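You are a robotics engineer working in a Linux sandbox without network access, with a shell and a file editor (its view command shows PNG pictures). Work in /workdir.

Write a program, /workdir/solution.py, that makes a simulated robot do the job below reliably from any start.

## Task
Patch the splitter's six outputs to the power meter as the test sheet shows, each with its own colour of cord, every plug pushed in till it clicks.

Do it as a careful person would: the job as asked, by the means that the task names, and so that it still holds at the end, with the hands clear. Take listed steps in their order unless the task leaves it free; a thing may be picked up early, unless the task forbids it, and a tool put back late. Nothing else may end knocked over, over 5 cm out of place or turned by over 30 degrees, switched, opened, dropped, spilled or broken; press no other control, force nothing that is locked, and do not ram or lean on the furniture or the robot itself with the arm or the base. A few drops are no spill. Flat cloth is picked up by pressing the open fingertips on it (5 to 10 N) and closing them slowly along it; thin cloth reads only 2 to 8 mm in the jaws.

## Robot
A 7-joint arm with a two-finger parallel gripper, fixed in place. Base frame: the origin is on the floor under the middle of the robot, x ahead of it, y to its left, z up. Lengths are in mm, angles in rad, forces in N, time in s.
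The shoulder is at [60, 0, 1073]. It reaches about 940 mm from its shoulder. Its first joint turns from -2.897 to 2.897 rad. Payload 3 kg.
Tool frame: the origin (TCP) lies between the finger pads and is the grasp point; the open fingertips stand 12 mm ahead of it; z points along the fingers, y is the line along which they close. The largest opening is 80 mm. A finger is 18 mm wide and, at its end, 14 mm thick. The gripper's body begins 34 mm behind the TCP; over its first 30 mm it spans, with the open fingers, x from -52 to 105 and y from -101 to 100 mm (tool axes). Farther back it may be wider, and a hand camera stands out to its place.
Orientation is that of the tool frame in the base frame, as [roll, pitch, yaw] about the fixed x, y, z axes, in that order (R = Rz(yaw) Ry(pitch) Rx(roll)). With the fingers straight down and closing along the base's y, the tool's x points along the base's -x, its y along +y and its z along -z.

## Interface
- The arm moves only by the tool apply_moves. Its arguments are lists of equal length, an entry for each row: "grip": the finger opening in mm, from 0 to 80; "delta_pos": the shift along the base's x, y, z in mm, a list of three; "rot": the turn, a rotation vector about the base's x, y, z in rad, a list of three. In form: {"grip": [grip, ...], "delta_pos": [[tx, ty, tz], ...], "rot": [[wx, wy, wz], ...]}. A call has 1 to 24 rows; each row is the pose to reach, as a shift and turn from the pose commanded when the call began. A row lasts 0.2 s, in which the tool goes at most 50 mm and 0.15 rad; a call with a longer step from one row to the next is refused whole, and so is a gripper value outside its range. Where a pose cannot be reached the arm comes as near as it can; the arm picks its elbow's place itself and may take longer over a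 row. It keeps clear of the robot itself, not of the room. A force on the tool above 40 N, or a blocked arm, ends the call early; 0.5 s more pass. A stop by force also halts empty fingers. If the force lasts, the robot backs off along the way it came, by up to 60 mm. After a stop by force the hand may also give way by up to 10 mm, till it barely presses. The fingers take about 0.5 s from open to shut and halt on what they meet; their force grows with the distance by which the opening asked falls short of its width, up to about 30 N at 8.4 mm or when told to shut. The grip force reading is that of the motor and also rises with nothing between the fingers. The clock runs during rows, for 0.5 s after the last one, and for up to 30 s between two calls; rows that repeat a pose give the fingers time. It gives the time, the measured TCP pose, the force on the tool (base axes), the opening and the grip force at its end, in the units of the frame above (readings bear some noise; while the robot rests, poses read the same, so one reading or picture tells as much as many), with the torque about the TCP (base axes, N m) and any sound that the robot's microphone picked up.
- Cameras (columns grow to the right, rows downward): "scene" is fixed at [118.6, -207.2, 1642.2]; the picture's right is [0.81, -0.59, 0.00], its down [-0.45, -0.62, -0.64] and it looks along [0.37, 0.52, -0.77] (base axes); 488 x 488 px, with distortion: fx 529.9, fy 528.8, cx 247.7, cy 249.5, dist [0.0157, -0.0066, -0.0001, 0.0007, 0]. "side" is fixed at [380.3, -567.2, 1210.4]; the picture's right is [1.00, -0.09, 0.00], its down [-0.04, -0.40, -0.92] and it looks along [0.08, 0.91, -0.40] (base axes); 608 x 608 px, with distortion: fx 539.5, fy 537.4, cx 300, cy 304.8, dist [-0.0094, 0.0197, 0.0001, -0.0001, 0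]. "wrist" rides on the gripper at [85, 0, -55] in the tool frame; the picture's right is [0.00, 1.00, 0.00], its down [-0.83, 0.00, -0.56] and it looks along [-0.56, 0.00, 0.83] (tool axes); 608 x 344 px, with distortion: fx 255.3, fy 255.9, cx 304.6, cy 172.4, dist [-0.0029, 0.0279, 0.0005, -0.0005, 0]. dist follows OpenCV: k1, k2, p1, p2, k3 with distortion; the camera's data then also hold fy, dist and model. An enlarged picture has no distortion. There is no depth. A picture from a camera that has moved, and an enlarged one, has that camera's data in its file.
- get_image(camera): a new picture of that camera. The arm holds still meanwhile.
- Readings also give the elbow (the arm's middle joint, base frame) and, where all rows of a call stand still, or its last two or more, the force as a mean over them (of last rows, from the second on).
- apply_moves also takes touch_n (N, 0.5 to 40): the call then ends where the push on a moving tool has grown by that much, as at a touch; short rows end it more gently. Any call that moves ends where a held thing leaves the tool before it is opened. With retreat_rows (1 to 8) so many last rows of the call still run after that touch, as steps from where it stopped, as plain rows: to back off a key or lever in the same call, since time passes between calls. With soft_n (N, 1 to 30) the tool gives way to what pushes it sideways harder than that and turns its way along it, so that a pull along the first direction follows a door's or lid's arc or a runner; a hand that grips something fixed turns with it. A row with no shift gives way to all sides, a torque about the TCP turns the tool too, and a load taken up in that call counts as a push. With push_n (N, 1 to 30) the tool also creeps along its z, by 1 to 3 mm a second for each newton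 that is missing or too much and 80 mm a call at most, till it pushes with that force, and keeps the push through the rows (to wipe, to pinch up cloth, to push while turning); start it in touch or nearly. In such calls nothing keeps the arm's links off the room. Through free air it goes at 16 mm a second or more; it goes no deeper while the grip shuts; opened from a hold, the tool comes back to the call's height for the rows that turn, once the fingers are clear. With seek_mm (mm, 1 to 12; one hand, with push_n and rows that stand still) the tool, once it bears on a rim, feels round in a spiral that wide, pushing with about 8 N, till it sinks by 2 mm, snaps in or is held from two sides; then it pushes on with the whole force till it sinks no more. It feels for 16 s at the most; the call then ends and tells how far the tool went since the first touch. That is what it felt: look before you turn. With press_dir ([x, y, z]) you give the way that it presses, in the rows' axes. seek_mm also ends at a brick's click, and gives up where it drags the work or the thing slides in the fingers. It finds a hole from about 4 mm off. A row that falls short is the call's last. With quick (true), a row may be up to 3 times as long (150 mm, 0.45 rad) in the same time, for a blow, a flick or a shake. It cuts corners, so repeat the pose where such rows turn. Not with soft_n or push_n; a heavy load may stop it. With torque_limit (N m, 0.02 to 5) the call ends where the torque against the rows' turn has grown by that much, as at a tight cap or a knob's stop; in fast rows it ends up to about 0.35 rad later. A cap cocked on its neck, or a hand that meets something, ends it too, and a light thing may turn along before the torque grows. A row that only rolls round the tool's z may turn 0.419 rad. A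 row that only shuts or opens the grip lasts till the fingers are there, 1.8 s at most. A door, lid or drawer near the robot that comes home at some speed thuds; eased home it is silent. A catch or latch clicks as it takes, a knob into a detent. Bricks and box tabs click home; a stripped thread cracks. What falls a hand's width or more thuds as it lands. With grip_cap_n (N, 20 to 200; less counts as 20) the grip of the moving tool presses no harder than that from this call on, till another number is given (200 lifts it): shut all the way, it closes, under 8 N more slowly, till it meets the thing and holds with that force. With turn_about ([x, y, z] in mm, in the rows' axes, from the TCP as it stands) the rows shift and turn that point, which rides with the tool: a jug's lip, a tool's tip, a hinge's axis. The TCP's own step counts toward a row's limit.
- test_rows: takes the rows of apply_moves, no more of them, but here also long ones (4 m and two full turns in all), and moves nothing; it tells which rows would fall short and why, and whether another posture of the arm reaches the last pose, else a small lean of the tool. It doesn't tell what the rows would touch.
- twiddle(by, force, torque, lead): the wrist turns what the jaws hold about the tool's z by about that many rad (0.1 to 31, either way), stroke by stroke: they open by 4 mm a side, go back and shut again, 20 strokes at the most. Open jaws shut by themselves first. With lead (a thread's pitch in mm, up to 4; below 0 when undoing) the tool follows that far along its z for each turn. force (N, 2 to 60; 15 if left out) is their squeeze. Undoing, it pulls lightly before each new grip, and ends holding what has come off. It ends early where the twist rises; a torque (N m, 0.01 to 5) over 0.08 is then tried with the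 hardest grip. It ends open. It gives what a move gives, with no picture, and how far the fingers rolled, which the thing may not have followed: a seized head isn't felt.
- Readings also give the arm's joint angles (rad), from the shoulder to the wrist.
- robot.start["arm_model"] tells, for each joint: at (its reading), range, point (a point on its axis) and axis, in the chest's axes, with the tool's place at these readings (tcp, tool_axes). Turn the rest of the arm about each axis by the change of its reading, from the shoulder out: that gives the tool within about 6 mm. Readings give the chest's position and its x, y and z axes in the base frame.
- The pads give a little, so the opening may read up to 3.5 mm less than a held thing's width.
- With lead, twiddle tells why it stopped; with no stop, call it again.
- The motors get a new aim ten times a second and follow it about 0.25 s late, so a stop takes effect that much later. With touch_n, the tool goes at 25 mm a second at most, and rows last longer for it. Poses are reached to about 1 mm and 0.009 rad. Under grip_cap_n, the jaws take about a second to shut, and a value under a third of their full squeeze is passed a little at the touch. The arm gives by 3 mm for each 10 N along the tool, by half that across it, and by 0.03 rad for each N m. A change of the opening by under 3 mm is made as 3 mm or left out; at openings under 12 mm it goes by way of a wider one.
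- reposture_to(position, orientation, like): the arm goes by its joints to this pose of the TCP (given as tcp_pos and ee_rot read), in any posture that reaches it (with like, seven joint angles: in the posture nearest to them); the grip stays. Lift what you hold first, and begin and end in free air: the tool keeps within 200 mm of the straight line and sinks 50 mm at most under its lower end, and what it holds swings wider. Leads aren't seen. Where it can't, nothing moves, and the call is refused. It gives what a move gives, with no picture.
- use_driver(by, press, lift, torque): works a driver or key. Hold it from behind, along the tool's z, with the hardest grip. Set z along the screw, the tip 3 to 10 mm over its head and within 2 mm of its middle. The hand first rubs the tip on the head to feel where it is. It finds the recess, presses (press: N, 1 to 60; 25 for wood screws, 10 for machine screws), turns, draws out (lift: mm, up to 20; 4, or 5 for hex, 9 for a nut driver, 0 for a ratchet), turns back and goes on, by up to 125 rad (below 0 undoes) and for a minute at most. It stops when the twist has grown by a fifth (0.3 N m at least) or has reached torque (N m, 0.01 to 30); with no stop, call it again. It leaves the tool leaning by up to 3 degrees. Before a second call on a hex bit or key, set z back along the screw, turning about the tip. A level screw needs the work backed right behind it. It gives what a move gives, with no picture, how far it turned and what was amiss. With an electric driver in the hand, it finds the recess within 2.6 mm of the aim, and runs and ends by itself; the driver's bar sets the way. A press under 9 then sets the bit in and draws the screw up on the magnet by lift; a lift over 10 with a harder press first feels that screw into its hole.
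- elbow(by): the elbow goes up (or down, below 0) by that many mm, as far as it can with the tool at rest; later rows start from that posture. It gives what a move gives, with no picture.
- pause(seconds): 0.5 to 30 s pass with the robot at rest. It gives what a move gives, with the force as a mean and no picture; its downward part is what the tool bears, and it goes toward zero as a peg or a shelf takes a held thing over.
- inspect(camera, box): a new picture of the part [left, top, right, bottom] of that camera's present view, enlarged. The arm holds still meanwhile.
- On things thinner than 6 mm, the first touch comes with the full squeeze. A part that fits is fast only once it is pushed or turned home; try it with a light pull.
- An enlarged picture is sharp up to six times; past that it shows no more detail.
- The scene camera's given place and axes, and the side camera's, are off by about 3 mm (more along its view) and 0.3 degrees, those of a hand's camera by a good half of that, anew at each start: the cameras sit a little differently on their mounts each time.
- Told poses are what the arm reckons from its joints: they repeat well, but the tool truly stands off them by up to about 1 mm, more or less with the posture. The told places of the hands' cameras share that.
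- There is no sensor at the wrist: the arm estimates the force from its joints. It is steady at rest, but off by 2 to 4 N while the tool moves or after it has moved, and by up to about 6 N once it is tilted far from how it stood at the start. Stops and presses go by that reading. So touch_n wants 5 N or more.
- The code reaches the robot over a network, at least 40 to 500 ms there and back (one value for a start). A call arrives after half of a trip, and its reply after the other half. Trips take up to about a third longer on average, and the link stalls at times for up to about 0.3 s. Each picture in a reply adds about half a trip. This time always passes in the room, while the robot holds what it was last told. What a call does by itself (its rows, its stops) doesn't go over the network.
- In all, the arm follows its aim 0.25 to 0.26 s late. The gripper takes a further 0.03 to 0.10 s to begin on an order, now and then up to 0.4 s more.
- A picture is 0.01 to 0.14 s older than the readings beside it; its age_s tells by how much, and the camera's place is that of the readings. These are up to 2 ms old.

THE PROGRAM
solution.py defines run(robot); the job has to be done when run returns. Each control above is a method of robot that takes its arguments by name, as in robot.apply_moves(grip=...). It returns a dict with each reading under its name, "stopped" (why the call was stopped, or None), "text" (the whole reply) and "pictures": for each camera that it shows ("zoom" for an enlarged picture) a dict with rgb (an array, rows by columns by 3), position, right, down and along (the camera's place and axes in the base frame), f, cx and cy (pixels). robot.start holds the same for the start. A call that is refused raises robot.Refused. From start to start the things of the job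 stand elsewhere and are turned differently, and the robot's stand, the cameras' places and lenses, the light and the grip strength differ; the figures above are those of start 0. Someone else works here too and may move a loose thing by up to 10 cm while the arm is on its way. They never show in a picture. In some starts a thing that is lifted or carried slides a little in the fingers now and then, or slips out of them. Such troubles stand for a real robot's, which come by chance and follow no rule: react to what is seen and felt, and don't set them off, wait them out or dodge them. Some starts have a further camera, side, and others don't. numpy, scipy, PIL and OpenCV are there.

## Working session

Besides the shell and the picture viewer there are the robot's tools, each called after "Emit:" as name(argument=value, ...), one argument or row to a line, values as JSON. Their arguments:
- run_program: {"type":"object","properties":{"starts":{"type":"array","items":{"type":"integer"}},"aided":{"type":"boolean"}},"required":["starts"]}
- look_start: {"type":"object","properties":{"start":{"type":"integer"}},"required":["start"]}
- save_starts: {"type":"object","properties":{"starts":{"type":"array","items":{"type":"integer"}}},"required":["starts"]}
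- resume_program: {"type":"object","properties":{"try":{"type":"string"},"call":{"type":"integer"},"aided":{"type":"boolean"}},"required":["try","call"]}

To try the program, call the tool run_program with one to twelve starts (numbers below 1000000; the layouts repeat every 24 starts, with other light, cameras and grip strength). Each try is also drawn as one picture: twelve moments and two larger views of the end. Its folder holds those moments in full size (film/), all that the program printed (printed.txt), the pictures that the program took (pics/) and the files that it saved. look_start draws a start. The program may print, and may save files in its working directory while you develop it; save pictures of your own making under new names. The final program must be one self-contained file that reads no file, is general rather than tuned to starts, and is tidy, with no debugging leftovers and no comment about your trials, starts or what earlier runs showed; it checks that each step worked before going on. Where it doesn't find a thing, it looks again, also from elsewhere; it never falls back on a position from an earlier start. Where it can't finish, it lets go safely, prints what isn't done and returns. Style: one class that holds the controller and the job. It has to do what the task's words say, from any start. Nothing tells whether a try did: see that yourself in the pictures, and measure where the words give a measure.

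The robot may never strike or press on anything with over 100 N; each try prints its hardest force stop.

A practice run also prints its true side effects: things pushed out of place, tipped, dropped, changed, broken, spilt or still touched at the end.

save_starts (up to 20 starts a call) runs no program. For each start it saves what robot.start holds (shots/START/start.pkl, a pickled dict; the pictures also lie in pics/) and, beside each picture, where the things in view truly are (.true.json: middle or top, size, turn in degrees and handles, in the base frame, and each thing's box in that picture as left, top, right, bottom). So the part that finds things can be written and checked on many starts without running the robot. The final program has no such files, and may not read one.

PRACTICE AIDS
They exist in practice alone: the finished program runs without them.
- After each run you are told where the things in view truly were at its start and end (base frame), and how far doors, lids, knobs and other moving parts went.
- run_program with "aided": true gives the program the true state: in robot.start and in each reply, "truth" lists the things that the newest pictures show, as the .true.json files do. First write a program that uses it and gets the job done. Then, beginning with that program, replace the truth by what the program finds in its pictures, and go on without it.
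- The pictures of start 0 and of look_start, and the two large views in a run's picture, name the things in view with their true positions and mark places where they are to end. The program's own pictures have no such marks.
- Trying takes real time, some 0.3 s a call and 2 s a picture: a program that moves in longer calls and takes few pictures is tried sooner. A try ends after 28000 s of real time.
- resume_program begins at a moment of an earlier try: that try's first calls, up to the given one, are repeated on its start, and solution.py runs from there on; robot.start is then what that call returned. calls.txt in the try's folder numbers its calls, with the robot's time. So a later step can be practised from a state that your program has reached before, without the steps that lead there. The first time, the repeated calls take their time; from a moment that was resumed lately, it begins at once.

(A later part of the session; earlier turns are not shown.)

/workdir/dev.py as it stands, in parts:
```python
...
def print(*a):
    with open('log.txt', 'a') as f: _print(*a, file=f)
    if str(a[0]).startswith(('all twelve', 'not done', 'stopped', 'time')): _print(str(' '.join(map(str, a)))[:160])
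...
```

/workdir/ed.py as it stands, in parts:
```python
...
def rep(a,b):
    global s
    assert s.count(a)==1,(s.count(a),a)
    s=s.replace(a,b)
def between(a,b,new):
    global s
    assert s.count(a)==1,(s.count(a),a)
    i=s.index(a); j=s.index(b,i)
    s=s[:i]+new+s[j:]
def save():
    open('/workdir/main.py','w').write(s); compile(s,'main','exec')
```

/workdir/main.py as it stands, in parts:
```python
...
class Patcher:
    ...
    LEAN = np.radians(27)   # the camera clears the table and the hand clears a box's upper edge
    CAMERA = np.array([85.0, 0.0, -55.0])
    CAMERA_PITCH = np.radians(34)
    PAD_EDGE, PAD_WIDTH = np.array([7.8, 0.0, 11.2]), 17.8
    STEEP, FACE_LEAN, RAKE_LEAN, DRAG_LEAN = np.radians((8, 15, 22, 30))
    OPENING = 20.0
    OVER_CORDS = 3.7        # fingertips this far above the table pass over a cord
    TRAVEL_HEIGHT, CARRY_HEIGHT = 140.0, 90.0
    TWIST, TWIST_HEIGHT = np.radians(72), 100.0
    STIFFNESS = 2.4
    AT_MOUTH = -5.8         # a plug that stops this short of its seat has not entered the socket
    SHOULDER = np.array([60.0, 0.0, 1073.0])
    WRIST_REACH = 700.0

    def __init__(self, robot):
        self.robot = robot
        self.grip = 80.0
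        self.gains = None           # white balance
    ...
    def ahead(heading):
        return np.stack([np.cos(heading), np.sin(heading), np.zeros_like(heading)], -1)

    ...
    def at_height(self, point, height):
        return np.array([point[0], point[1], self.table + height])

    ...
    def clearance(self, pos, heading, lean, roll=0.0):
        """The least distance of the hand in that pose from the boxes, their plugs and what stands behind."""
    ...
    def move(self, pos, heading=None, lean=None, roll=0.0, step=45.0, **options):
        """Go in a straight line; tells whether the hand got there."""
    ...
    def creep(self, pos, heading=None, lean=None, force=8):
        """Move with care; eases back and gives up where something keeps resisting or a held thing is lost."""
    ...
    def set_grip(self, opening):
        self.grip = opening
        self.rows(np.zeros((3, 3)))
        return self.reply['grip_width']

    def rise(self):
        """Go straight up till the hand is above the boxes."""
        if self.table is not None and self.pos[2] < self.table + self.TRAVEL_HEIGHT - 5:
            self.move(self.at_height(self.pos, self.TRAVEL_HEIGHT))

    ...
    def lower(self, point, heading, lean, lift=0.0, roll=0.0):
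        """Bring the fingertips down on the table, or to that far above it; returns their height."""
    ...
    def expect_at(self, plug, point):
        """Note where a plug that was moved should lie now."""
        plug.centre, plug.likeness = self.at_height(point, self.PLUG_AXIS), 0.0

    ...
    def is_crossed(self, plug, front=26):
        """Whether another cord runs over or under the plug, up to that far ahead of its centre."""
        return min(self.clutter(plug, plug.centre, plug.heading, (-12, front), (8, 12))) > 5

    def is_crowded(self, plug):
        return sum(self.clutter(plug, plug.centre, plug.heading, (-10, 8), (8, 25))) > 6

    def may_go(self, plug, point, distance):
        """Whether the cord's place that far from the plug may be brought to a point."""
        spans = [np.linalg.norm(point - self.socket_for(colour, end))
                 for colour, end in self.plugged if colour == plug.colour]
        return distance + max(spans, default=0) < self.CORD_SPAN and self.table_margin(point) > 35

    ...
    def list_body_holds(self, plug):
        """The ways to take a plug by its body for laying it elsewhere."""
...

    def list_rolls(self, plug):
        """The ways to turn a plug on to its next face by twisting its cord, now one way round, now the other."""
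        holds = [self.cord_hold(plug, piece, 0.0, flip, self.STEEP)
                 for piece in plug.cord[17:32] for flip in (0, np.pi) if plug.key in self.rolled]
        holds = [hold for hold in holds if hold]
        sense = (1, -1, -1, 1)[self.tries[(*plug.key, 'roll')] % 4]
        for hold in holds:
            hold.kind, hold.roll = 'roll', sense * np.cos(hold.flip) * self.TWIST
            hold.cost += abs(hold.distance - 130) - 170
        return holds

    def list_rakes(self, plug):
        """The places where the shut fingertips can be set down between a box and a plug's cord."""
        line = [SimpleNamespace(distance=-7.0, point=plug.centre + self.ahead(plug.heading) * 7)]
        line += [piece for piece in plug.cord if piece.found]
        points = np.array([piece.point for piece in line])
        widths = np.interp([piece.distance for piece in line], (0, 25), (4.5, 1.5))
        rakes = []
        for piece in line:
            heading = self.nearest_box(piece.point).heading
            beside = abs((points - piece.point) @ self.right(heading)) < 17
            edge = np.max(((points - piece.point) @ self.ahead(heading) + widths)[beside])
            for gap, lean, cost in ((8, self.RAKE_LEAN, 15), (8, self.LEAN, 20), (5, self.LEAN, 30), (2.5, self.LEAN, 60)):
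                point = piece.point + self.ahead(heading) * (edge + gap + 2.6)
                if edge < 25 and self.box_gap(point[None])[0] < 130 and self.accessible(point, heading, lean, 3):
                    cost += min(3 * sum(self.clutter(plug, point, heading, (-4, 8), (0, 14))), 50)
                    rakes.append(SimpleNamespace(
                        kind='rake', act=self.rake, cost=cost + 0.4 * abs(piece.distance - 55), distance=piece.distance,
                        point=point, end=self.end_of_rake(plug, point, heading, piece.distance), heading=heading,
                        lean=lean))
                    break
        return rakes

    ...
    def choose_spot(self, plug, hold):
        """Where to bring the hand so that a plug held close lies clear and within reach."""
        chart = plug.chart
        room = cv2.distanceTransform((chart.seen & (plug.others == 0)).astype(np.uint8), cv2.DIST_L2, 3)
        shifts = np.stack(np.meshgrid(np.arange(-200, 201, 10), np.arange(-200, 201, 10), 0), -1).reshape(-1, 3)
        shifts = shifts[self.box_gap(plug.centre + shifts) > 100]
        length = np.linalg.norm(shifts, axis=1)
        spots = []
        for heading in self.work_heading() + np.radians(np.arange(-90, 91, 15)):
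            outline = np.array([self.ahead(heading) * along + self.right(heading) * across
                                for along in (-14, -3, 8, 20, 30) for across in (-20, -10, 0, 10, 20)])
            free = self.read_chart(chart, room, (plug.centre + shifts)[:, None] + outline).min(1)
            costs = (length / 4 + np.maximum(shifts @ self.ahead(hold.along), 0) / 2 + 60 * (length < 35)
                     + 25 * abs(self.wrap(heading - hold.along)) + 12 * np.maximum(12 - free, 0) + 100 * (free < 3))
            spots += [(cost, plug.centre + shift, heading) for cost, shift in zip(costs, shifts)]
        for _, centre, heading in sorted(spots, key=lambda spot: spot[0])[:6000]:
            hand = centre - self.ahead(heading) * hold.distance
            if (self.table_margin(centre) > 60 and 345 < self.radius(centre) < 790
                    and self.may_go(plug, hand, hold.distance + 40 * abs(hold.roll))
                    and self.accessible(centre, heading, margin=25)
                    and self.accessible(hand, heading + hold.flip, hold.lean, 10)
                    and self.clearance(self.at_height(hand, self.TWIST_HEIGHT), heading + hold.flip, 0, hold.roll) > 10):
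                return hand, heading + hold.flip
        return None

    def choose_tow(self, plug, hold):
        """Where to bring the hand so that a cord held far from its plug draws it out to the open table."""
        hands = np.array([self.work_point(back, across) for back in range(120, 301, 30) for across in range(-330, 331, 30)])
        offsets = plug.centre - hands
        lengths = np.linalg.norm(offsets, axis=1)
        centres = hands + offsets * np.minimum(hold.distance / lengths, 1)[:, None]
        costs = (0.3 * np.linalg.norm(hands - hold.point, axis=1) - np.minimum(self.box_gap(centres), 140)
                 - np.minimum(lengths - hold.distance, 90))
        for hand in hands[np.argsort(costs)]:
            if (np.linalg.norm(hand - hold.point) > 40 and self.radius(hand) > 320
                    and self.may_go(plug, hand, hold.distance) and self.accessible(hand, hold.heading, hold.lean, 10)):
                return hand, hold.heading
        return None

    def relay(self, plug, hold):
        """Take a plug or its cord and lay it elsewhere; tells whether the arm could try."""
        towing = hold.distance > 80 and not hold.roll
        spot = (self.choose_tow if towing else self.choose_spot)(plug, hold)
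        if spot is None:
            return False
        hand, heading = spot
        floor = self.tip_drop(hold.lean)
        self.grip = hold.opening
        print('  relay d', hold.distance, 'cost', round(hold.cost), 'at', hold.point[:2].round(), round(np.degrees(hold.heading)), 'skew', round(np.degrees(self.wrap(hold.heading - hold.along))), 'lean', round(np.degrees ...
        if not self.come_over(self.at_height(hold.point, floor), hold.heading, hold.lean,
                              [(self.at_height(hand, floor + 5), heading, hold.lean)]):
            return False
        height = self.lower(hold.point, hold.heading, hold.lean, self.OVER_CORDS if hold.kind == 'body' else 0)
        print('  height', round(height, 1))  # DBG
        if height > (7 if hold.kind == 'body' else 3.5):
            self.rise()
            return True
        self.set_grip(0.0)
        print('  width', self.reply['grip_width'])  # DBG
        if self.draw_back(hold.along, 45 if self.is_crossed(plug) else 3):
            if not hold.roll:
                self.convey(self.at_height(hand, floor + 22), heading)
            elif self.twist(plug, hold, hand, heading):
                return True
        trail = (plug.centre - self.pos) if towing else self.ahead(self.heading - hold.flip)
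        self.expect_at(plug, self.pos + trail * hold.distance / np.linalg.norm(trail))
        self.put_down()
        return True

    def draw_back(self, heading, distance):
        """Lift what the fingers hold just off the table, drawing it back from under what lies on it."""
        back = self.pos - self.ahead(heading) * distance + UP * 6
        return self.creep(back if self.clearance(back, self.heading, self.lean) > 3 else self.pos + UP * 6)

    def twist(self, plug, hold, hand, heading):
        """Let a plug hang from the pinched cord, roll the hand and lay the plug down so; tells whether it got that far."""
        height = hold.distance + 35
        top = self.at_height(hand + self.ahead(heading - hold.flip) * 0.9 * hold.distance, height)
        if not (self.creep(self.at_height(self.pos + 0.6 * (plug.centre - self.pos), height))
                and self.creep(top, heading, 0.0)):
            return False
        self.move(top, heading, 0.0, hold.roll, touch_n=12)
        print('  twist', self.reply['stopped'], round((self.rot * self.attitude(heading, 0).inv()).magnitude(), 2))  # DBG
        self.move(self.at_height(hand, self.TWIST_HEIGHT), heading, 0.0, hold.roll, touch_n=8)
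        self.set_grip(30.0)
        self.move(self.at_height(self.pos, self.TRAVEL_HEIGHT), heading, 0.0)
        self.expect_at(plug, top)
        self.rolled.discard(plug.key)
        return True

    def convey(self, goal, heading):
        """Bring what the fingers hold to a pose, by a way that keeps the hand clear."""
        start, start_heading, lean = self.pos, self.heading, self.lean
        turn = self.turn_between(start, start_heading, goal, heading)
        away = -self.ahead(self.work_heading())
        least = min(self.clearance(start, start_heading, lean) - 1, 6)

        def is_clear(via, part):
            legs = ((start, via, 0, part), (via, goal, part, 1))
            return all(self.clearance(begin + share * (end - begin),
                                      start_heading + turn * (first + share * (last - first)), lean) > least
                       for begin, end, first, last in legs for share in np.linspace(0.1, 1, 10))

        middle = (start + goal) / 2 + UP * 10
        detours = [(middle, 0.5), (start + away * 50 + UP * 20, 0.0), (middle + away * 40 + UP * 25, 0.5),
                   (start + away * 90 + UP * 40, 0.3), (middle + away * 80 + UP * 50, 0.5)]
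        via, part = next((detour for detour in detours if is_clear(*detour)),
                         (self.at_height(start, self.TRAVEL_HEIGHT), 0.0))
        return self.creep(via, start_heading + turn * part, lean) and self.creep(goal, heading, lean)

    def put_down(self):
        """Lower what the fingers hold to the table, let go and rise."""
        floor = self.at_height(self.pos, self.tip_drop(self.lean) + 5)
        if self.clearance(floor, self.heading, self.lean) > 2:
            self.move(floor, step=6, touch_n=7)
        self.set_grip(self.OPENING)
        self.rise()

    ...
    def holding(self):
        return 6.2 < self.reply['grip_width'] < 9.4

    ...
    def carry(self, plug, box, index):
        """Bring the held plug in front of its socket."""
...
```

```bash
cd /workdir; sed -n 1230,1690p main.py
```

```text
    def staging(self, box, index):
        return self.at_height(self.socket(box, index) - self.ahead(box.heading) * 70, self.CARRY_HEIGHT)

    def pick(self, plug):
        """Take a plug by its body; returns how it sits in the fingers, or None."""
        high = self.is_crowded(plug) or self.is_crossed(plug)
        height = self.lower(plug.centre - self.ahead(plug.heading) * (0 if high else 3), plug.heading, self.LEAN,
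                            self.OVER_CORDS if high else 0)
        width = self.set_grip(0.0) if height < self.OVER_CORDS + 1.6 else self.OPENING
        print('  pick', 'high' if high else 'deep', round(height, 1), width, 'table', round(self.table, 1))  # DBG
        if not self.holding():
            if width < 6:
                self.misses.append(plug.centre)
        elif width < np.median(self.widths) - 0.45 and self.tries[(*plug.key, 'roll')] % 4 < 3:
            self.rolled.add(plug.key)
        else:
            return SimpleNamespace(nose=self.PLUG_HALF_LENGTH - (self.pos - plug.centre) @ self.ahead(plug.heading),
                                   level=self.pos[2] + self.SOCKET_HEIGHT - self.PLUG_AXIS + 0.2, width=width)
        self.set_grip(self.OPENING)
        self.rise()
        return None

    def carry(self, plug, box, index):
        """Bring the held plug in front of its socket."""
        if self.is_crossed(plug) and not self.draw_back(self.heading, 30):
            return False
        lifted = self.at_height(self.pos, 55)
        if self.clearance(lifted - self.ahead(self.heading) * 15, self.heading, self.LEAN) > 5:
            lifted -= self.ahead(self.heading) * 15
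        return (self.creep(lifted) and self.holding() and self.convey(self.staging(box, index), box.heading)
                and self.holding())

    def sight_plug(self, view, held):
        """How far the held plug's axis lies to the right of the TCP and below it."""
        right = self.right(self.heading)
        corner = self.pos + self.ahead(self.heading) * (held.nose - 8) + UP * 2 - right * 8
        front = self.rectify(view, view.rgb, corner, right / 10, -UP / 10, (161, 200))
        chroma = np.ptp(front[:, 60:100].mean(1), axis=1)
        top = np.argmax(chroma > 0.5 * chroma[:150].max())
        chroma = np.ptp(front[top + 5:top + 20].mean(0), axis=1)
        columns = np.nonzero(chroma >= 0.5 * chroma.max())[0]
        return (columns[0] + columns[-1]) / 20 - 8, top / 10 - 2 + self.PLUG_AXIS

    def aim(self, box, index, held, trust):
        """Where the hand has to be for the held plug's nose to meet its socket; None if the box is not there.

        The picture may correct the height that the grasp on the table gave by up to trust.
        """
        view = self.picture()
        fit = self.refit(view, box)
        aside, drop = self.sight_plug(view, held)
        print('  refit', (fit.centre - box.centre).round(1), np.degrees(fit.heading - box.heading).round(1), round(fit.score, 1), 'aside', round(aside, 1), 'z', round(fit.centre[2] + drop + 0.9, 1), 'level', round(held.level, 1))  # DBG
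        if fit.score < 4 or np.linalg.norm(fit.centre - box.centre) > 20:
            return None
        box.centre, box.heading = fit.centre, fit.heading
        mouth = self.socket(box, index) - self.ahead(box.heading) * held.nose
        level = held.level + np.clip(mouth[2] + drop + 0.9 - held.level, -trust, trust) * 0.7
        return np.append((mouth - self.right(box.heading) * np.clip(aside, -1, 1))[:2], level)

    def press(self, rest, end):
        """Push on in small steps till the latch clicks, the plug sticks or the hand is past the end."""
        forward = self.ahead(self.heading)
        for _ in range(10):
            if self.clicks or not self.holding():
                break
            self.rows(np.outer([1, 2, 2], forward))
            depth, force = (self.pos - end) @ forward, (rest - self.force) @ forward
            print('     press', round(depth, 1), round(force, 1))  # DBG
            if force > (8 if depth < self.AT_MOUTH else 12.5) or depth > 1:
                break

    def wiggle(self, rest, rounds):
        """Push on while rocking the plug a little; a straight push may slide the box before the latch takes."""
        forward, right = self.ahead(self.heading), self.right(self.heading)
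        phases = np.arange(1, 13)[:, None] * np.pi / 3
        for _ in range(rounds):
            if self.clicks or not self.holding() or (rest - self.force) @ forward > 23:
                break
            self.rows(np.minimum(phases / 4, 2) * forward + np.sin(phases) * right + np.sin(phases / 2) * UP,
                      0.025 * np.sin(phases / 2) * right, turn_about=(forward * 22 - UP * 10).tolist())
            print('     wiggle', self.clicks, round((rest - self.force) @ forward, 1))  # DBG

    def ease_off(self, rest):
        forward = self.ahead(self.heading)
        self.rows([forward * ((self.force - rest) @ forward) / self.STIFFNESS] * 2)

    def push_home(self, end, seek):
        """Push the held plug on till it clicks; with seek, feel round for the way where it is blocked."""
        forward, rest = self.ahead(self.heading), self.force
        self.rows(np.outer([2, 4, 6, 7, 7], forward))
        self.press(rest, end)
        if seek and not self.clicks and (self.pos - end) @ forward < self.AT_MOUTH:
            self.ease_off(rest)
            self.rows(np.zeros((3, 3)), push_n=10, seek_mm=4, press_dir=forward.tolist())
            print('     seek', round((self.pos - end) @ forward, 1))  # DBG
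        if (self.pos - end) @ forward > self.AT_MOUTH:
            self.wiggle(rest, 4)
        print('  insert', self.clicks, 'lateral', round((self.pos - end) @ self.right(self.heading), 1), 'z', round(self.pos[2] - end[2], 1))  # DBG
        self.ease_off(rest)

    def comes_out(self):
        """Draw the held plug gently back from its socket; tells whether the socket lets it go."""
        return self.move(self.pos - self.ahead(self.heading) * 12, step=1.2, touch_n=7) or not self.reply['stopped']

    def insert(self, box, index, held):
        """Push the held plug into its socket, with a fresh aim if it is blocked; tells whether it sticks there."""
        for trust, seek in ((1, False), (4, False), (4, True)):
            mouth = self.aim(box, index, held, trust)
            if mouth is None:
                break
            forward = self.ahead(box.heading)
            self.move(mouth - forward * 14, box.heading, self.LEAN, step=12)
            if not self.settle(mouth - forward * 5, box.heading, self.LEAN, 0.5) or not self.holding():
                break
            self.push_home(mouth + forward * self.SOCKET_DEPTH, seek)
            if self.clicks or not self.comes_out():
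                return True
            if not (self.holding() and self.creep(self.staging(box, index), box.heading)):
                break
        return False

    def withdraw(self):
        """Let go of a seated plug and rise clear of it."""
        self.set_grip(self.OPENING)
        self.move(self.pos + UP * 18 - self.ahead(self.heading) * 8, step=10)
        self.move(self.at_height(self.pos - self.ahead(self.heading) * 40, self.TRAVEL_HEIGHT))

    def give_back(self, box):
        """Take a plug that did not go in away from its box."""
        back = -self.ahead(box.heading)
        self.move(self.pos + back * 20, step=4, touch_n=12)
        self.creep(self.at_height(self.pos + back * 30, 80))
        self.creep(self.at_height(self.pos + back * (130 - self.box_gap(self.pos[None])[0]), 60))

    def plug_in(self, plug, _):
        """Take a plug to its socket and seat it; tells whether the arm could try."""
        colour, end = plug.key
        box, index = self.boxes[end], self.sheet[colour][end]
        seat = self.socket(box, index) - self.ahead(box.heading) * 15 + UP * 11
        self.grip = self.OPENING
        if not self.come_over(self.at_height(plug.centre, self.tip_drop(self.LEAN)), plug.heading, self.LEAN,
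                              [(pos, box.heading, self.LEAN) for pos in (self.staging(box, index), seat)]):
            return False
        held = self.pick(plug)
        if held is None:
            return True
        arrived, self.clicks = self.carry(plug, box, index), 0
        if arrived and self.insert(box, index, held):
            self.withdraw()
            self.forget(plug)
            if self.clicks:
                self.plugged.add(plug.key)
                self.widths.append(held.width)
                print(f'{self.name(colour, end)} clicked in')
            else:
                self.check_sockets([end])
            return True
        print('  failed, arrived', arrived, self.reply['stopped'], self.reply['grip_width'], self.force)  # DBG
        if self.box_gap(self.pos[None])[0] < 100 and self.reply['grip_width'] > 2:
            self.give_back(box)
        self.expect_at(plug, self.pos)
        self.put_down()
        if arrived:
            self.tries[colour, end, 'refused'] += 1
            if self.tries[colour, end, 'refused'] > 1:
                self.rolled.add(plug.key)
            self.check_sockets([end])
        return True

    # ------------------------------------------------------------------ seated plugs

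    def grip_seated(self, colour, end):
        """Take hold of a plug that sticks in its socket."""
        heading = self.boxes[end].heading
        pos = self.socket_for(colour, end) - self.ahead(heading) * 24 + UP * 10
        near = pos - self.ahead(heading) * 8 + UP * 20
        self.grip = self.OPENING
        if self.come_over(near, heading, self.LEAN) and self.creep(near, heading) and self.creep(pos, heading):
            self.settle(pos, heading, self.LEAN)
            self.set_grip(0.0)
        print('  grip seated', colour, end, self.reply['grip_width'])  # DBG
        if not self.holding():
            self.withdraw()
        return self.grip == 0

    def reseat(self, key):
        """Press home a plug that sticks in its socket, or take it away if it is loose there."""
        if not self.grip_seated(*key):
            return
        rest, self.clicks, silent = self.force, 0, key in self.unlatched
        self.press(rest, self.pos + self.ahead(self.heading) * 4)
        self.wiggle(rest, 3 if silent else 1)
        self.ease_off(rest)
        if self.clicks:
            self.pops -= not silent
            self.unlatched.discard(key)
            print(f'{self.name(*key)} was pressed home')
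        elif silent and self.comes_out():
            self.strike_off(key)
            self.give_back(self.boxes[key[1]])
            self.put_down()
            return
        self.withdraw()

    def strike_off(self, key):
        self.plugged.discard(key)
        self.unlatched.discard(key)

    def is_filled(self, view, colour, end):
        points = self.patch(self.socket_for(colour, end) + UP * 2, self.boxes[end].heading, (-25, -14), (0, 1))
        print('  seated', colour, end, round(self.tints(self.colours_at(view, points) / 180)[colour].mean(), 2))  # DBG
        return self.tints(self.colours_at(view, points) / 180)[colour].mean() > 0.15

    def bare_nose(self, view, colour, end):
        """How much of a plug's white nose shows in front of its socket, from an enlarged picture."""
        socket = self.socket_for(colour, end)
        points = self.patch(socket + UP * self.PLUG_AXIS, self.boxes[end].heading, (-14, 0), (0, 1))
        chroma = np.ptp(self.colours_at(self.close_up(view, socket, 100), points).mean(0), axis=1)
        return np.clip(1 - chroma / np.median(chroma[:6]), 0, 1)[6:].sum()

    def check_sockets(self, ends=(0, 1)):
        """Compare the sockets with the record: strike off the empty ones and press home what came unlatched."""
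        doubtful = []
        for end in ends:
            view = self.remeasure(self.boxes[end])
            for colour in self.sheet:
                key = colour, end
                if not self.is_filled(view, *key):
                    self.pops = max(self.pops - (key in self.plugged), 0)
                    self.strike_off(key)
                elif key in self.unlatched or key not in self.plugged:
                    self.plugged.add(key)
                    self.unlatched.add(key)
                    self.tries[colour, end, 'reseat'] += 1
                    doubtful += [(np.inf, key)] * (self.tries[colour, end, 'reseat'] < 5)
                elif self.pops:
                    doubtful.append((self.bare_nose(view, *key), key))
        print('check', self.pops, [(round(float(nose), 1), *key) for nose, key in doubtful])  # DBG
        for _, key in sorted(doubtful, reverse=True):
            if self.pops or key in self.unlatched:
                self.reseat(key)
        if len(ends) == 2:
            self.pops = 0

    # ------------------------------------------------------------------ cords caught behind a box's foot

    def outer_side(self, end):
        """1 if a box's right wall faces away from its neighbour, -1 if its left does."""
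        return np.sign((self.boxes[end].centre - self.boxes[1 - end].centre) @ self.right(self.boxes[end].heading))

    def cords_at_wall(self, view, corner, forward, outward, side):
        """The cords that come out from under a side wall, which begins at that corner, behind the front foot."""
        depths, snags = np.arange(-20.0, 120.0), []
        strip = corner + depths[:, None, None] * forward + np.arange(6, 16)[:, None] * outward
        rgb = cv2.GaussianBlur(self.colours_at(view, strip), (0, 0), 0.8)
        seen = self.sample(self.open_view(view), self.project(view, strip))
        for colour, tint in self.tints(rgb / np.maximum(median_filter(rgb, (21, 1, 1)), 30)).items():
            profile = np.convolve(np.sort(cv2.dilate(tint * seen, np.ones((7, 1), np.uint8)))[:, 3], np.ones(7) / 7, 'same')
            depth = depths[profile.argmax()]
            if profile.max() > 0.08: print('  wall', side, colour, depth, round(profile.max(), 2))  # DBG
            if profile.max() > 0.33 and depth > self.FOOT_DEPTHS[0]:
                snags.append(SimpleNamespace(colour=colour, side=side, point=corner + forward * max(depth, 36)))
        return snags

    def find_snags(self, end):
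        """The cords that pass under a side wall of a box behind its front foot."""
        box, snags = self.boxes[end], []
        forward, right = self.ahead(box.heading), self.right(box.heading)
        for side in (-1, 1):
            wall = self.at_height(box.centre + right * side * self.BOX_WIDTH / 2, self.PLUG_AXIS)
            eye = wall + right * side * (50 if side == self.outer_side(end) else 10) - forward * 60 + UP * 250
            while self.radius(eye) > 680 and (wall - eye) @ forward < 300:
                eye -= forward * 10
            lean = np.arctan2((wall - eye) @ forward + 50, 250) - self.CAMERA_PITCH + np.radians(6)
            self.grip = 80.0
            self.travel(eye - self.attitude(box.heading, lean).apply(self.CAMERA), box.heading, lean)
            snags += self.cords_at_wall(self.close_up(self.picture(), wall + forward * 50, 150), wall, forward, right * side, side)
        return snags

    def list_handles(self, end):
        """The colours whose plug, seated in a box, would serve to lift it off its snags, the best first."""
        box = self.boxes[end]
        best = 1.5 * self.PITCH * np.mean([snag.side for snag in self.snags[end]])
        colours = [colour for colour in self.sheet if (colour, end) in self.plugged or (
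            all(snag.colour != colour for snag in self.snags[end]) and self.clearance(
                self.socket_for(colour, end) - self.ahead(box.heading) * 30 + UP * 14, box.heading, self.LEAN) > 10)]
        return sorted(colours, key=lambda colour: abs(self.on_box(box, self.socket_for(colour, end))[1] - best))

    def next_shift(self, end, pose):
        """How far a lifted box has yet to go back, and the side that is to swing (0 for none) to spare its middle."""
        shift = self.at_height(self.box_middle(pose), 0) - self.at_height(self.boxes[end].origin, 0)
        depth, side = max((self.on_box(pose, snag.point)[0], snag.side) for snag in self.snags[end])
        straight = np.linalg.norm(shift + self.ahead(pose.heading) * max(depth - 5, 0)) < self.LIFT_LIMIT
        return (min(depth + 6, self.LIFT_LIMIT + 1 - np.linalg.norm(shift)),
                0 if straight or side != self.outer_side(end) else side)

    def lift_off(self, colour, end):
        """Raise a box's front by a seated plug and ease it back till its feet have passed over the snagged cords."""
        box = self.boxes[end]
        if not self.grip_seated(colour, end):
            return
        level, across = self.pos[2], self.on_box(box, self.socket_for(colour, end))[1]
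        self.move(self.pos + self.ahead(box.heading) * 4 + UP * 17, step=2)
        pose = SimpleNamespace(centre=box.centre + self.ahead(box.heading) * 3 + UP * 12, heading=box.heading)
        for _ in range(24):
            pose = self.fit_row(self.picture(), pose.centre, pose.heading)
            way, side = self.next_shift(end, pose)
            print('  lift', pose.centre.round(1), np.degrees(pose.heading).round(1), round(pose.score, 1), 'need', round(max(self.on_box(pose, snag.point)[0] for snag in self.snags[end]), 1), 'spare', round(way, 1), side, self.pos.round(1), self.force)  # DBG
            if way < 1.5 or pose.score < 4 or self.pops or not self.holding():
                break
            arm = np.array([self.FOOT_ACROSS + side * across, side * (self.FOOT_DEPTHS[1] + 24)])
            turn = min(way, 8) / np.linalg.norm(arm)
            step = turn * (self.ahead(pose.heading) * arm[0] + self.right(pose.heading) * arm[1])
            self.move(np.append((self.pos + step)[:2], level + 17), pose.heading + side * turn, step=2)
            pose.centre = pose.centre + step * 0.7
        self.move(np.append((self.pos - self.ahead(self.heading) * 5)[:2], level), step=2)
        self.withdraw()
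        box.centre, box.heading = self.at_height(pose.centre, self.SOCKET_HEIGHT), pose.heading
        self.check_sockets([end])

    def free_cords(self):
        """Free the cords that are caught behind a front foot; their plugs are too thick to pass under a box."""
        self.snags = [self.find_snags(end) for end in (0, 1)]
        for end in (0, 1, 0, 1):
            for colour in self.list_handles(end) if self.snags[end] else ():
                print('handle by', colour, end, [(snag.colour, snag.side) for snag in self.snags[end]])  # DBG
                if self.seat({(colour, end)}, 4):
                    self.lift_off(colour, end)
                    self.snags[end] = self.find_snags(end)
                    break
        self.snags = [[], []]

    # ------------------------------------------------------------------ the job

    def name(self, colour, end):
        return f'the {colour} plug at {("output", "channel")[end]} {("123456", "ABCDEF")[end][self.sheet[colour][end]]}'

    def steps_spent(self, key):
        return sum(count for (*other, _), count in self.tries.items() if tuple(other) == key)

    def rank(self, plug):
        """Plugs against a box come first, then those that slack loops of cord would soon cover."""
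        heading, key = self.work_heading(), (plug.colour, self.destination(plug))
        offset = plug.centre - self.work_point(0, 0)
        return (abs(offset @ self.right(heading)) + abs(offset @ self.ahead(heading)) / 2
                - 600 * self.is_walled_in(plug) + 700 * (self.steps_spent(key) // 8)
                + 600 * (key in self.rolled and len(self.open_ends(plug.colour)) == 2))

    def take_step(self, plug, steps):
        """Take the most promising of these steps; a kind of step loses favour each time it is taken."""
        for step in steps:
            step.cost += self.tries[(*plug.key, step.kind)] * self.chance.uniform(30, 50) / (1 + (step.cost == 0))
        print(round(self.reply['time']), 'handle', *plug.key, plug.centre[:2].round(1), round(np.degrees(plug.heading)), round(float(plug.likeness), 2), 'tries', self.steps_spent(plug.key), 'direct', bool(self.list_picks(plug)), 'crossed', self.is_crossed(plug), 'cord', len(plug.cord) * 5, {k: round(min(s.cost for s in steps if s.kind == k)) for k in {s.kind for s in steps}})  # DBG
        for _ in range(5):
            if not steps:
                break
            best = min(steps, key=lambda step: step.cost)
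            if best.act(plug, best):
                self.tries[(*plug.key, best.kind)] += 1
                return
            steps = [step for step in steps if step.kind != best.kind or abs(step.distance - best.distance) > 50
                     or abs(self.wrap(step.heading - best.heading)) > 0.5 or step.lean < best.lean]
        self.tries[(*plug.key, 'none')] += 8 - self.steps_spent(plug.key) % 8

    def handle(self, plug):
        """Bring a plug one step nearer to its socket."""
        steps = (self.list_picks(plug) + self.list_sweeps(plug) + self.list_body_holds(plug)
                 + self.list_cord_holds(plug) + self.list_rolls(plug))
        if self.is_walled_in(plug):
            steps += self.list_rakes(plug) + self.list_drags(plug)
        if not steps:
            self.sight_far_cord(plug)
            steps = self.list_rakes(plug)
        self.take_step(plug, steps)

    def fish(self, colour, end):
        """Draw out a plug that can't be seen by its cord, which is followed from the seated end."""
        box, heading = self.boxes[1 - end], self.work_heading()
        seated = self.socket_for(colour, 1 - end) - self.ahead(box.heading) * 17
        chart = self.look(self.work_point(170, 0.3 * (seated - self.work_point(0, 0)) @ self.right(heading)), 350, heading, 450)
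        scale = (chart.eye[2] - chart.origin[2]) / (chart.eye[2] - seated[2])
        mate = SimpleNamespace(colour=colour, heading=box.heading, centre=chart.eye + (seated - chart.eye) * scale)
        cord = [SimpleNamespace(distance=self.CORD_LENGTH - piece.distance, point=piece.point, found=piece.found,
                                heading=self.wrap(piece.heading + np.pi))
                for piece in self.trace(chart, mate, 590)[:30:-1]]
        print('fish', colour, end, len(cord), cord and (cord[0].point.round(), cord[0].distance))  # DBG
        if cord and all(plug.colour != colour for plug in self.loose):
            plug = SimpleNamespace(colour=colour, key=(colour, end), centre=cord[0].point, heading=cord[0].heading,
                                   likeness=0.0, chart=chart, cord=cord)
            plug.others = self.foreign(chart, plug)
            self.loose.append(plug)
            self.take_step(plug, self.list_cord_holds(plug) or self.list_rakes(plug))

    def seat(self, wanted, patience):
        """Work till the wanted plugs are seated, with at most so many steps for each; tells whether they are."""
        unseen = 0
        for _ in range(patience * len(wanted)):
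            if self.pops:
                self.check_sockets()
            if wanted <= self.plugged:
                break
            self.make_room()
            if self.missing() > unseen:
                self.survey()
            unseen = self.missing()
            sought = sorted(key for key in wanted - self.plugged if self.steps_spent(key) < patience)
            plugs = [plug for plug in self.loose if (plug.colour, self.destination(plug)) in sought]
            if plugs:
                plug = self.examine(min(plugs, key=self.rank))
                if plug is not None:
                    self.handle(plug)
                    self.least_likeness = self.SURE_LIKENESS
            elif sought:
                colour, end = min(sought, key=self.steps_spent)
                self.tries[colour, end, 'search'] += 3
                self.least_likeness, unseen = max(self.least_likeness - 0.06, 0.72), 0
                self.check_sockets()
                if self.open_ends(colour) == [end]:
                    self.fish(colour, end)
            else:
                break
            for plug in self.loose:
                plug.chart = None
        return wanted <= self.plugged

    def patch_all(self):
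        wanted = {(colour, end) for colour in self.sheet for end in (0, 1)}
        for _ in range(3):
            done = self.seat(wanted, 24)
            self.check_sockets()
            if not self.unlatched and (not done or wanted <= self.plugged):
                return

    def run(self):
        try:
            self.locate_boxes()
            self.calibrate_mount()
            self.read_sheet()
            self.survey()
            self.free_cords()
            self.patch_all()
        except (RuntimeError, self.robot.Refused) as trouble:
            print('stopped:', trouble)
            if len(self.boxes) == 2 and self.grip == 0:
                self.put_down()
        self.rise()
        undone = [self.name(colour, end) for colour in self.sheet for end in self.open_ends(colour)]
        undone += [self.name(*key) + ' (no click was heard)' for key in sorted(self.unlatched)]
        print('all twelve plugs are seated' if self.sheet and not undone else 'not done: ' + (', '.join(undone) or 'all'))
        print('time', round(self.reply['time']))  # DBG


def run(robot):
    Patcher(robot).run()
```

```bash
cd /workdir; cat x1.txt; cat xall.txt; cat mkexp.py; cat dev.py; cat ed.py; cat L; ls runs | tail -20
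```

```text
plug = at('brown', 546, -70); out = []
def grab(plug, roll, lean):
    P.grip = 17.0; P.come_over(P.at_height(plug.centre, 15), plug.heading, lean)
    h = P.lower(plug.centre + P.ahead(plug.heading) * 1, plug.heading, lean, 0, roll); return f'r{roll} h{h:.1f} w{P.set_grip(0.0)}'
def see():
    global plug
    t = tr('brown', plug.centre); out.append(f"\n{t['foot_top_z']} {np.degrees(P.wrap(plug.heading - np.radians(t['yaw'] + 90))):.0f} {np.degrees(plug.heading):.0f}")
for roll in (0.2, -0.2, 0.3, -0.3):
    plug = P.examine(plug); globals()['plug'] = plug; see(); out.append(grab(plug, roll, P.LEAN)); P.set_grip(20.0); P.rise()
for roll in (48, 48, -48, -48, -48, 0):
    plug = P.examine(plug); globals()['plug'] = plug
    if plug is None: out.append('lost'); break
    see(); out.append(grab(plug, 0, P.STEEP) + f' -> {roll}')
    goal = P.at_height(np.array([480., -60, 0]), 70); H = np.radians(-95)
    P.creep(P.pos + UP * 50); P.creep(goal, H)
    P.move(P.at_height(goal, 62), H, P.STEEP, np.radians(roll))
    P.set_grip(30.0); P.move(P.pos + UP * 70, roll=P.roll); P.expect_at(plug, goal)
_print(' '.join(out))
P.survey(); P.patch_all(); P.rise()
_print([(c, e) for c in P.sheet for e in P.open_ends(c)])
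"""mkexp.py RUN START T BODY: solution.py that resumes with the state of that run at time T"""
import sys,subprocess
from rl import *
run,start,t=sys.argv[1],int(sys.argv[2]),int(sys.argv[3])
P=load(run,start,t)
P0=load(run,start,0)
org=[]
for l in open(P.dir+'/log.txt'):
    if l.startswith('box'): n=nums(l); org.append(P.box_middle(NS(centre=np.array(n[:3]),heading=np.radians(n[3]))).round(1).tolist())
pre=f'''def run(robot):
    P = Patcher(robot); P.table = {P.table}; P.mount = np.array({P.mount.tolist()}); P.gains = np.array({P.gains.round(4).tolist()})
    P.boxes = [SimpleNamespace(centre=np.array(c), heading=h, origin=np.array(o)) for (c, h), o in zip({[(b.centre.round(1).tolist(),round(float(b.heading),4)) for b in P.boxes]}, {org})]
    P.sheet = {good}; P.plugged = {P.plugged or 'set()'}
    def tr(colour, c):
        t = min((t for t in P.truth if t['name'] == colour + ' plug'), key=lambda t: np.linalg.norm(np.array(t['centre']) - c))
        return t
    def at(colour, x, y):
        p = SimpleNamespace(colour=colour, centre=P.at_height(np.array([x, y, 0.]), 4), heading=0., likeness=0., chart=None); P.loose.append(p); return p
'''
open('/tmp/exp.py','w').write(pre+''.join('    '+l for l in open(sys.argv[4])))
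import os
subprocess.run(['python3','dev.py','/tmp/exp.py'],env={**os.environ,'CAP':'99999'})
print('call',max(int(l.split()[0]) for l in open(P.dir+'/calls.txt') if l[0].isdigit() and float(l.split()[1])<=t+0.6))
"""solution.py for development: the debug prints go to a file, so the tool's reply stays short"""
import sys,os
s=open('/workdir/main.py').read(); s=s[:s.index('\ndef run(robot):')]
s=s.replace("UP = np.array([0.0, 0.0, 1.0])","""UP = np.array([0.0, 0.0, 1.0])
_print = print
def print(*a):
    with open('log.txt', 'a') as f: _print(*a, file=f)
    if str(a[0]).startswith(('all twelve', 'not done', 'stopped', 'time')): _print(str(' '.join(map(str, a)))[:160])
""",1)
cap=os.environ.get('CAP','1900')
s=s.replace("    def examine(self, expected):\n","    def examine(self, expected):\n        if self.reply['time'] > %s: raise RuntimeError('cap')\n"%cap,1)
s=s.replace("        print(round(self.reply['time']), 'handle',","""        ts = [t for t in getattr(self, 'truth', None) or [] if t['name'] == plug.colour + ' plug' and np.linalg.norm(np.array(t['centre']) - plug.centre) < 30]
        if ts and (abs(self.wrap(plug.heading - np.radians(ts[0]['yaw'] + 90))) > 0.2 or np.linalg.norm(np.array(ts[0]['centre']) - plug.centre) > 3): print('  truth off', (np.array(ts[0]['centre']) - plug.centre).round(1), round(np.degrees(self.wrap(plug.heading - np.radians(ts[0]['yaw'] + 90)))), ts[0].get('foot_top_z'))
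        print(round(self.reply['time']), 'handle',""",1)
s=s.replace("        self.clicks += str(","        self.truth = reply.get('truth') or getattr(self, 'truth', None)\n        self.clicks += str(",1)
tail=open(sys.argv[1]).read() if len(sys.argv)>1 else "\ndef run(robot):\n    Patcher(robot).run()\n"
open('/workdir/solution.py','w').write(s+'\n'+tail)
"""tiny editor for main.py"""
s=open('/workdir/main.py').read()
def rep(a,b):
    global s
    assert s.count(a)==1,(s.count(a),a)
    s=s.replace(a,b)
def between(a,b,new):
    global s
    assert s.count(a)==1,(s.count(a),a)
    i=s.index(a); j=s.index(b,i)
    s=s[:i]+new+s[j:]
def save():
    open('/workdir/main.py','w').write(s); compile(s,'main','exec')
#!/bin/bash
python3 /workdir/lg.py "$@" | sed 's/pick /p/g; s/insert 1 [^|]*|OK/OK/g; s/remeasured \[[^]]*\]/rm/g; s/ at \[[^]]*\]//g; s/ to \[[^]]*\]//g; s/truth off \[[^]]*\]/T/g; s/ |/|/g; s/|width /|w/g; s/ sk0//g; s/the held thing left the tool[^|]*/LEFT/g' | cut -c1-${W:-260} | tail -n +2
053_start2
054_start2
055_start2
056_start20
057_start2
058_start2
059_start0
059_start10
059_start12
059_start13
059_start15
059_start16
059_start17
059_start18
059_start3
059_start5
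059_start7
059_start8
060_start2
061_start7
```

```bash
cd /workdir; cat runs/061_start7/printed.txt | tail -40; cat runs/060_start2/printed.txt | tail -30
```

```text
[740.0, 752.0] 179 -117 r0.2 h0.0 w7.5 
[740.0, 752.0] 178 -126 r-0.2 h-0.3 w10.1 
[740.0, 752.0] 179 -126 r0.3 h-0.2 w7.5 
[740.0, 752.0] 179 -127 r-0.3 h-0.5 w0.0 
[740.0, 751.0] 179 -140 r0 h0.1 w8.1 -> 48 
[740.0, 752.0] 179 -142 r0 h0.4 w7.2 -> 48 
[739.0, 753.0] 19 -133 r0 h0.1 w7.2 -> -48 
[740.0, 754.0] 0 -144 r0 h0.3 w8.1 -> -48 
[739.0, 754.0] 1 -114 r0 h7.3 w7.5 -> -48 
[739.0, 754.0] 0 -112 r0 h7.4 w7.5 -> 0
[739.0, 750.0] -90 h0.1 w7.0 -> 0,-45
 [740.0, 752.0] -1 h0.0 w8.0 -> 0,-45
 [740.0, 750.0] 1 h-0.5 w7.8 -> 0,-45
 [740.0, 749.0] 0 h0.1 w7.8 -> 75,45
 [740.0, 750.0] 0 h0.0 w7.6 -> 75,45
 [740.0, 749.0] 0 h0.1 w7.8 -> 75,45
 [740.0, 750.0] 1 h-0.1 w7.6 -> 75,52
 [740.0, 749.0] 0 h-0.1 w7.8 -> 75,52
 [740.0, 750.0] 0 h0.0 w7.8 -> 0,52
 [740.0, 750.0] 1 h0.1 w7.8 -> 0,52
 [740.0, 750.0] 0 h0.3 w8.0 -> 0,0
```

```bash
cd /workdir; cp main.py main_v4.py; cat > /tmp/e.py <<'EOF'
from ed import *
rep("    TWIST, TWIST_HEIGHT = np.radians(72), 100.0\n", "    TIP_ROLL, TIP_HEIGHT = np.radians(48), 64.0\n")
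between("    def list_rolls(self, plug):", "    def list_rakes(", '''    def list_rolls(self, plug):
        """The ways to tip a plug that lies on its side on to its next face, now one way round, now the other."""
        holds = [hold for hold in self.list_body_holds(plug) if hold.lean == self.STEEP and plug.key in self.rolled]
        sense = (1, -1, -1, 1)[self.tries[(*plug.key, 'roll')] % 4]
        for hold in holds:
            hold.kind, hold.roll, hold.cost = 'roll', sense * np.cos(hold.flip) * self.TIP_ROLL, hold.cost - 100
        return holds

''')
rep("self.may_go(plug, hand, hold.distance + 40 * abs(hold.roll))", "self.may_go(plug, hand, hold.distance)")
rep("""                    and self.clearance(self.at_height(hand, self.TWIST_HEIGHT), heading + hold.flip, 0, hold.roll) > 10):
""", """                    and self.clearance(self.at_height(hand, self.TIP_HEIGHT), heading + hold.flip, hold.lean,
                                       hold.roll) > 10):
""")
rep("        towing = hold.distance > 80 and not hold.roll\n", "        towing, by_body = hold.distance > 80, hold.kind != 'cord'\n")
rep("self.OVER_CORDS if hold.kind == 'body' else 0)", "self.OVER_CORDS if by_body else 0)")
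rep("(7 if hold.kind == 'body' else 3.5)", "(7 if by_body else 3.5)")
between("        if self.draw_back(hold.along, 45 if", "    def draw_back(", '''        arrived = (self.draw_back(hold.along, 45 if self.is_crossed(plug) else 3)
                   and self.convey(self.at_height(hand, floor + 22), heading))
        trail = (plug.centre - self.pos) if towing else self.ahead(self.heading - hold.flip)
        self.expect_at(plug, self.pos + trail * hold.distance / np.linalg.norm(trail))
        if arrived and hold.roll:
            self.tip_over(hold.roll)
            self.rolled.discard(plug.key)
        else:
            self.put_down()
        return True

''')
between("    def twist(self, plug, hold, hand, heading):", "    def convey(", '''    def tip_over(self, roll):
        """Roll the hand as low over the table as it can, and let the held plug slide out on to its next face."""
        if self.creep(self.at_height(self.pos, self.TIP_HEIGHT)):
            self.move(self.pos, roll=roll, touch_n=12)
        print('  tip', self.reply['stopped'], round(np.degrees(self.roll)), self.reply['grip_width'])  # DBG
        self.set_grip(30.0)
        self.move(self.at_height(self.pos, self.TRAVEL_HEIGHT), roll=self.roll)
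        self.move(self.pos)

''')
between("    def pick(self, plug):", "    def carry(", '''    def grasp(self, plug, high, roll=0.0):
        """Shut the fingers on a plug's body, unless they come down on something; returns their opening."""
        height = self.lower(plug.centre - self.ahead(plug.heading) * (0 if high or roll else 3), plug.heading,
                            self.LEAN, self.OVER_CORDS if high else 0, roll)
        width = self.set_grip(0.0) if height < self.OVER_CORDS + 1.6 else self.grip
        print('  pick', 'high' if high else 'deep', round(height, 1), width, 'table', round(self.table, 1), roll or '')  # DBG
        return width

    def pick(self, plug):
        """Take a plug by its body, with the hand rolled if it stands on an edge; returns how it is held, or None."""
        width = self.grasp(plug, self.is_crowded(plug) or self.is_crossed(plug))
        for roll in (0.25, -0.25) if 9.4 <= width < 11.5 else ():
            if not self.holding() and self.clearance(self.pos, self.heading, self.LEAN, roll) > 5:
                self.set_grip(17.0)
                width = self.grasp(plug, False, roll)
        if not self.holding():
            if width < 6:
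                self.misses.append(plug.centre)
        elif width < np.median(self.widths) - 0.45 - abs(self.roll) and self.tries[(*plug.key, 'roll')] % 4 < 3:
            self.rolled.add(plug.key)
        else:
            return SimpleNamespace(
                nose=self.PLUG_HALF_LENGTH - (self.pos - plug.centre) @ self.ahead(plug.heading), width=width,
                level=self.pos[2] + self.SOCKET_HEIGHT - self.PLUG_AXIS + 0.2 - 5 * abs(self.roll))
        self.set_grip(self.OPENING)
        self.rise()
        return None

''')
save()
EOF
PYTHONPATH=/workdir python3 /tmp/e.py; for d in runs/059_*; do echo $d $(grep remeasured $d/log.txt | tail -2 | awk '{print $NF}'); done; python3 mkexp.py 059 7 945 xall.txt
```

```text
runs/059_start0 18.0 0.9
runs/059_start10 1.9 2.3
runs/059_start12 4.0 4.9
runs/059_start13 2.5 2.3
runs/059_start15 6.9 0.3
runs/059_start16 2.9 20.2
runs/059_start17 1.1 0.5
runs/059_start18 11.4 4.2
runs/059_start3 2.5 1.9
runs/059_start5 2.1 5.1
runs/059_start7 25.4 4.1
runs/059_start8 24.3 3.0
call 474
```

Emit:
resume_program(
  try="059_start7",
  call=474,
  aided=true,
)

```text
start 7: the program ran to its end; ended at 1085 s after 67 calls; force stops 0; side effects: none; picture: runs/062_start7/film.png
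truly, at the start (base frame, mm): blue patch cord middle [650.0, 341.0, 742.0]; blue plug middle [655.0, 638.0, 744.0], turned 0.0 degrees; blue plug middle [651.0, 44.0, 744.0], turned 175.0 degrees; orange patch cord middle [454.0, 66.0, 742.0]; orange plug middle [450.0, 364.0, 744.0], turned 1.0 degrees; orange plug middle [458.0, -232.0, 744.0], turned -179.0 degrees; green patch cord middle [659.0, 268.0, 742.0]; green plug middle [694.0, 563.0, 744.0], turned -7.0 degrees; green plug middle [623.0, -28.0, 744.0], turned 173.0 degrees; brown patch cord middle [547.0, 140.0, 742.0]; brown plug middle [534.0, 437.0, 744.0], turned 2.0 degrees; brown plug middle [560.0, -156.0, 744.0], turned -180.0 degrees; red patch cord middle [574.0, 214.0, 742.0]; red plug middle [575.0, 504.0, 744.0], turned -9.0 degrees; red plug middle [580.0, -80.0, 744.0], turned -179.0 degrees; yellow patch cord middle [581.0, 220.0, 742.0]
truly, at the end (base frame, mm): blue patch cord middle [568.0, 284.0, 751.0]; blue plug middle [687.0, 461.0, 782.0], turned -91.0 degrees; blue plug middle [675.0, 98.0, 782.0], turned -93.0 degrees; orange patch cord middle [564.0, 247.0, 758.0]; orange plug middle [687.0, 423.0, 782.0], turned -91.0 degrees; orange plug middle [678.0, 174.0, 782.0], turned -94.0 degrees; green patch cord middle [557.0, 212.0, 751.0]; green plug middle [686.0, 386.0, 782.0], turned -91.0 degrees; green plug middle [670.0, 22.0, 781.0], turned -94.0 degrees; brown patch cord middle [566.0, 191.0, 761.0]; brown plug middle [685.0, 347.0, 782.0], turned -91.0 degrees; brown plug middle [675.0, 136.0, 781.0], turned 87.0 degrees; red patch cord middle [591.0, 173.0, 768.0]; red plug middle [684.0, 310.0, 782.0], turned -91.0 degrees; red plug middle [669.0, -15.0,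 782.0], turned -95.0 degrees; yellow patch cord middle [546.0, 209.0, 753.0]
[]
```

```bash
cd /workdir; cut -c1-200 runs/062_start7/log.txt | head -60
```

```text
survey 955 missing 0 [('brown', 546, -71, -118, 0.94, 183), ('orange', 452, -63, -86, 0.92, 90)]
  truth off [0.2 0.5 2.7] 179 [740.0, 752.0]
958 handle brown 1 [545.8 -70.5] -117 0.97 tries 0 direct True crossed False cord 400 {'cord': 49, 'pick': 0, 'body': 40}
      @ 974 None stopped in row 8: the force on the tool changed by as much as was aske [1.0, 1.0, 2.0]
  pick deep 0.2 10.4 table 739.4 
      @ 984 None stopped in row 7: the force on the tool changed by as much as was aske [0.0, 2.0, 2.0]
  pick deep -0.4 7.5 table 739.4 0.25
  refit [ 0.7 -1.  -0.5] 0.4 15.6 aside 0.2 z 783.8 level 797.7
     press -5.4 6.9
     press -5.3 14.0
     wiggle 0 12.8
      @ 1014 snap None [-12.0, 2.0, 1.0]
     wiggle 1 11.0
  insert 1 lateral -0.1 z -0.0
the brown plug at channel B clicked in
1022 handle orange 1 [453.3 -63.9] -86 0.96 tries 0 direct True crossed False cord 400 {'cord': 47, 'pick': 0, 'body': 40}
      @ 1036 None stopped in row 8: the force on the tool changed by as much as was aske [0.0, 2.0, 3.0]
  pick deep 0.6 8.1 table 739.6 
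  refit [ 0.5 -0.8 -0.5] -0.1 14.4 aside 0.7 z 792.7 level 793.0
     press -5.8 5.6
     press -4.9 9.3
     press -4.1 13.5
     wiggle 0 11.8
      @ 1073 snap None [-11.0, -1.0, -3.0]
     wiggle 1 11.0
  insert 1 lateral -0.2 z -0.7
the orange plug at channel A clicked in
remeasured [701.  366.3 781.9] -1.5 9.3 moved 24.4
  seated blue 0 0.98
  seated orange 0 0.93
  seated green 0 0.96
  seated brown 0 0.82
  seated red 0 0.97
  seated yellow 0 0.91
remeasured [689.4  78.3 781.6] -3.1 10.3 moved 2.8
  seated blue 1 0.99
  seated orange 1 0.94
  seated green 1 0.96
  seated brown 1 0.8
  seated red 1 0.95
  seated yellow 1 0.92
check 0 []
```

```bash
cd /workdir; T=$(awk '$1==655{print int($2)}' runs/050_start2/calls.txt); echo $T; python3 mkexp.py 050 2 $T xall.txt
```

```text
1316
call 655
```

Emit:
resume_program(
  try="050_start2",
  call=655,
  aided=true,
)

```text
start 2: the program ran to its end; ended at 2076 s after 391 calls; force stops 0; side effects: none; picture: runs/063_start2/film.png
truly, at the start (base frame, mm): blue patch cord middle [622.0, 192.0, 742.0]; blue plug middle [666.0, 487.0, 744.0], turned -8.0 degrees; blue plug middle [579.0, -104.0, 744.0], turned 172.0 degrees; orange patch cord middle [442.0, 110.0, 742.0]; orange plug middle [443.0, 408.0, 744.0], turned 0.0 degrees; orange plug middle [442.0, -188.0, 744.0], turned 180.0 degrees; green patch cord middle [630.0, 170.0, 742.0]; green plug middle [619.0, 465.0, 744.0], turned 1.0 degrees; green plug middle [635.0, -126.0, 744.0], turned -178.0 degrees; brown patch cord middle [539.0, 182.0, 742.0]; brown plug middle [561.0, 479.0, 744.0], turned -4.0 degrees; brown plug middle [517.0, -115.0, 744.0], turned 176.0 degrees; red patch cord middle [696.0, 57.0, 742.0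]; red plug middle [660.0, 353.0, 744.0], turned 6.0 degrees; red plug middle [735.0, -239.0, 744.0], turned -173.0 degrees; yellow patch cord middle [470.0, 72.0, 742.0]
truly, at the end (base frame, mm): blue patch cord middle [580.0, 133.0, 754.0]; blue plug middle [678.0, 343.0, 782.0], turned -84.0 degrees; blue plug middle [702.0, -50.0, 782.0], turned -87.0 degrees; orange patch cord middle [549.0, 142.0, 755.0]; orange plug middle [681.0, 305.0, 782.0], turned -84.0 degrees; orange plug middle [698.0, 26.0, 782.0], turned -87.0 degrees; green patch cord middle [542.0, 118.0, 751.0]; green plug middle [684.0, 268.0, 782.0], turned -85.0 degrees; green plug middle [427.0, -60.0, 745.0], turned 28.0 degrees; brown patch cord middle [573.0, 51.0, 756.0]; brown plug middle [687.0, 230.0, 782.0], turned -85.0 degrees; brown plug middle [700.0, -12.0, 782.0], turned -87.0 degrees; red patch cord middle [571.0, 9.0, 753.0]; red plug middle [690.0, 192.0, 782.0], turned -85.0 degrees; red plug middle [708.0, -164.0, 782.0], turned -87.0 degrees; yellow patch cord middle [564.0, -5.0, 752.0]
[('green', 1)]
```

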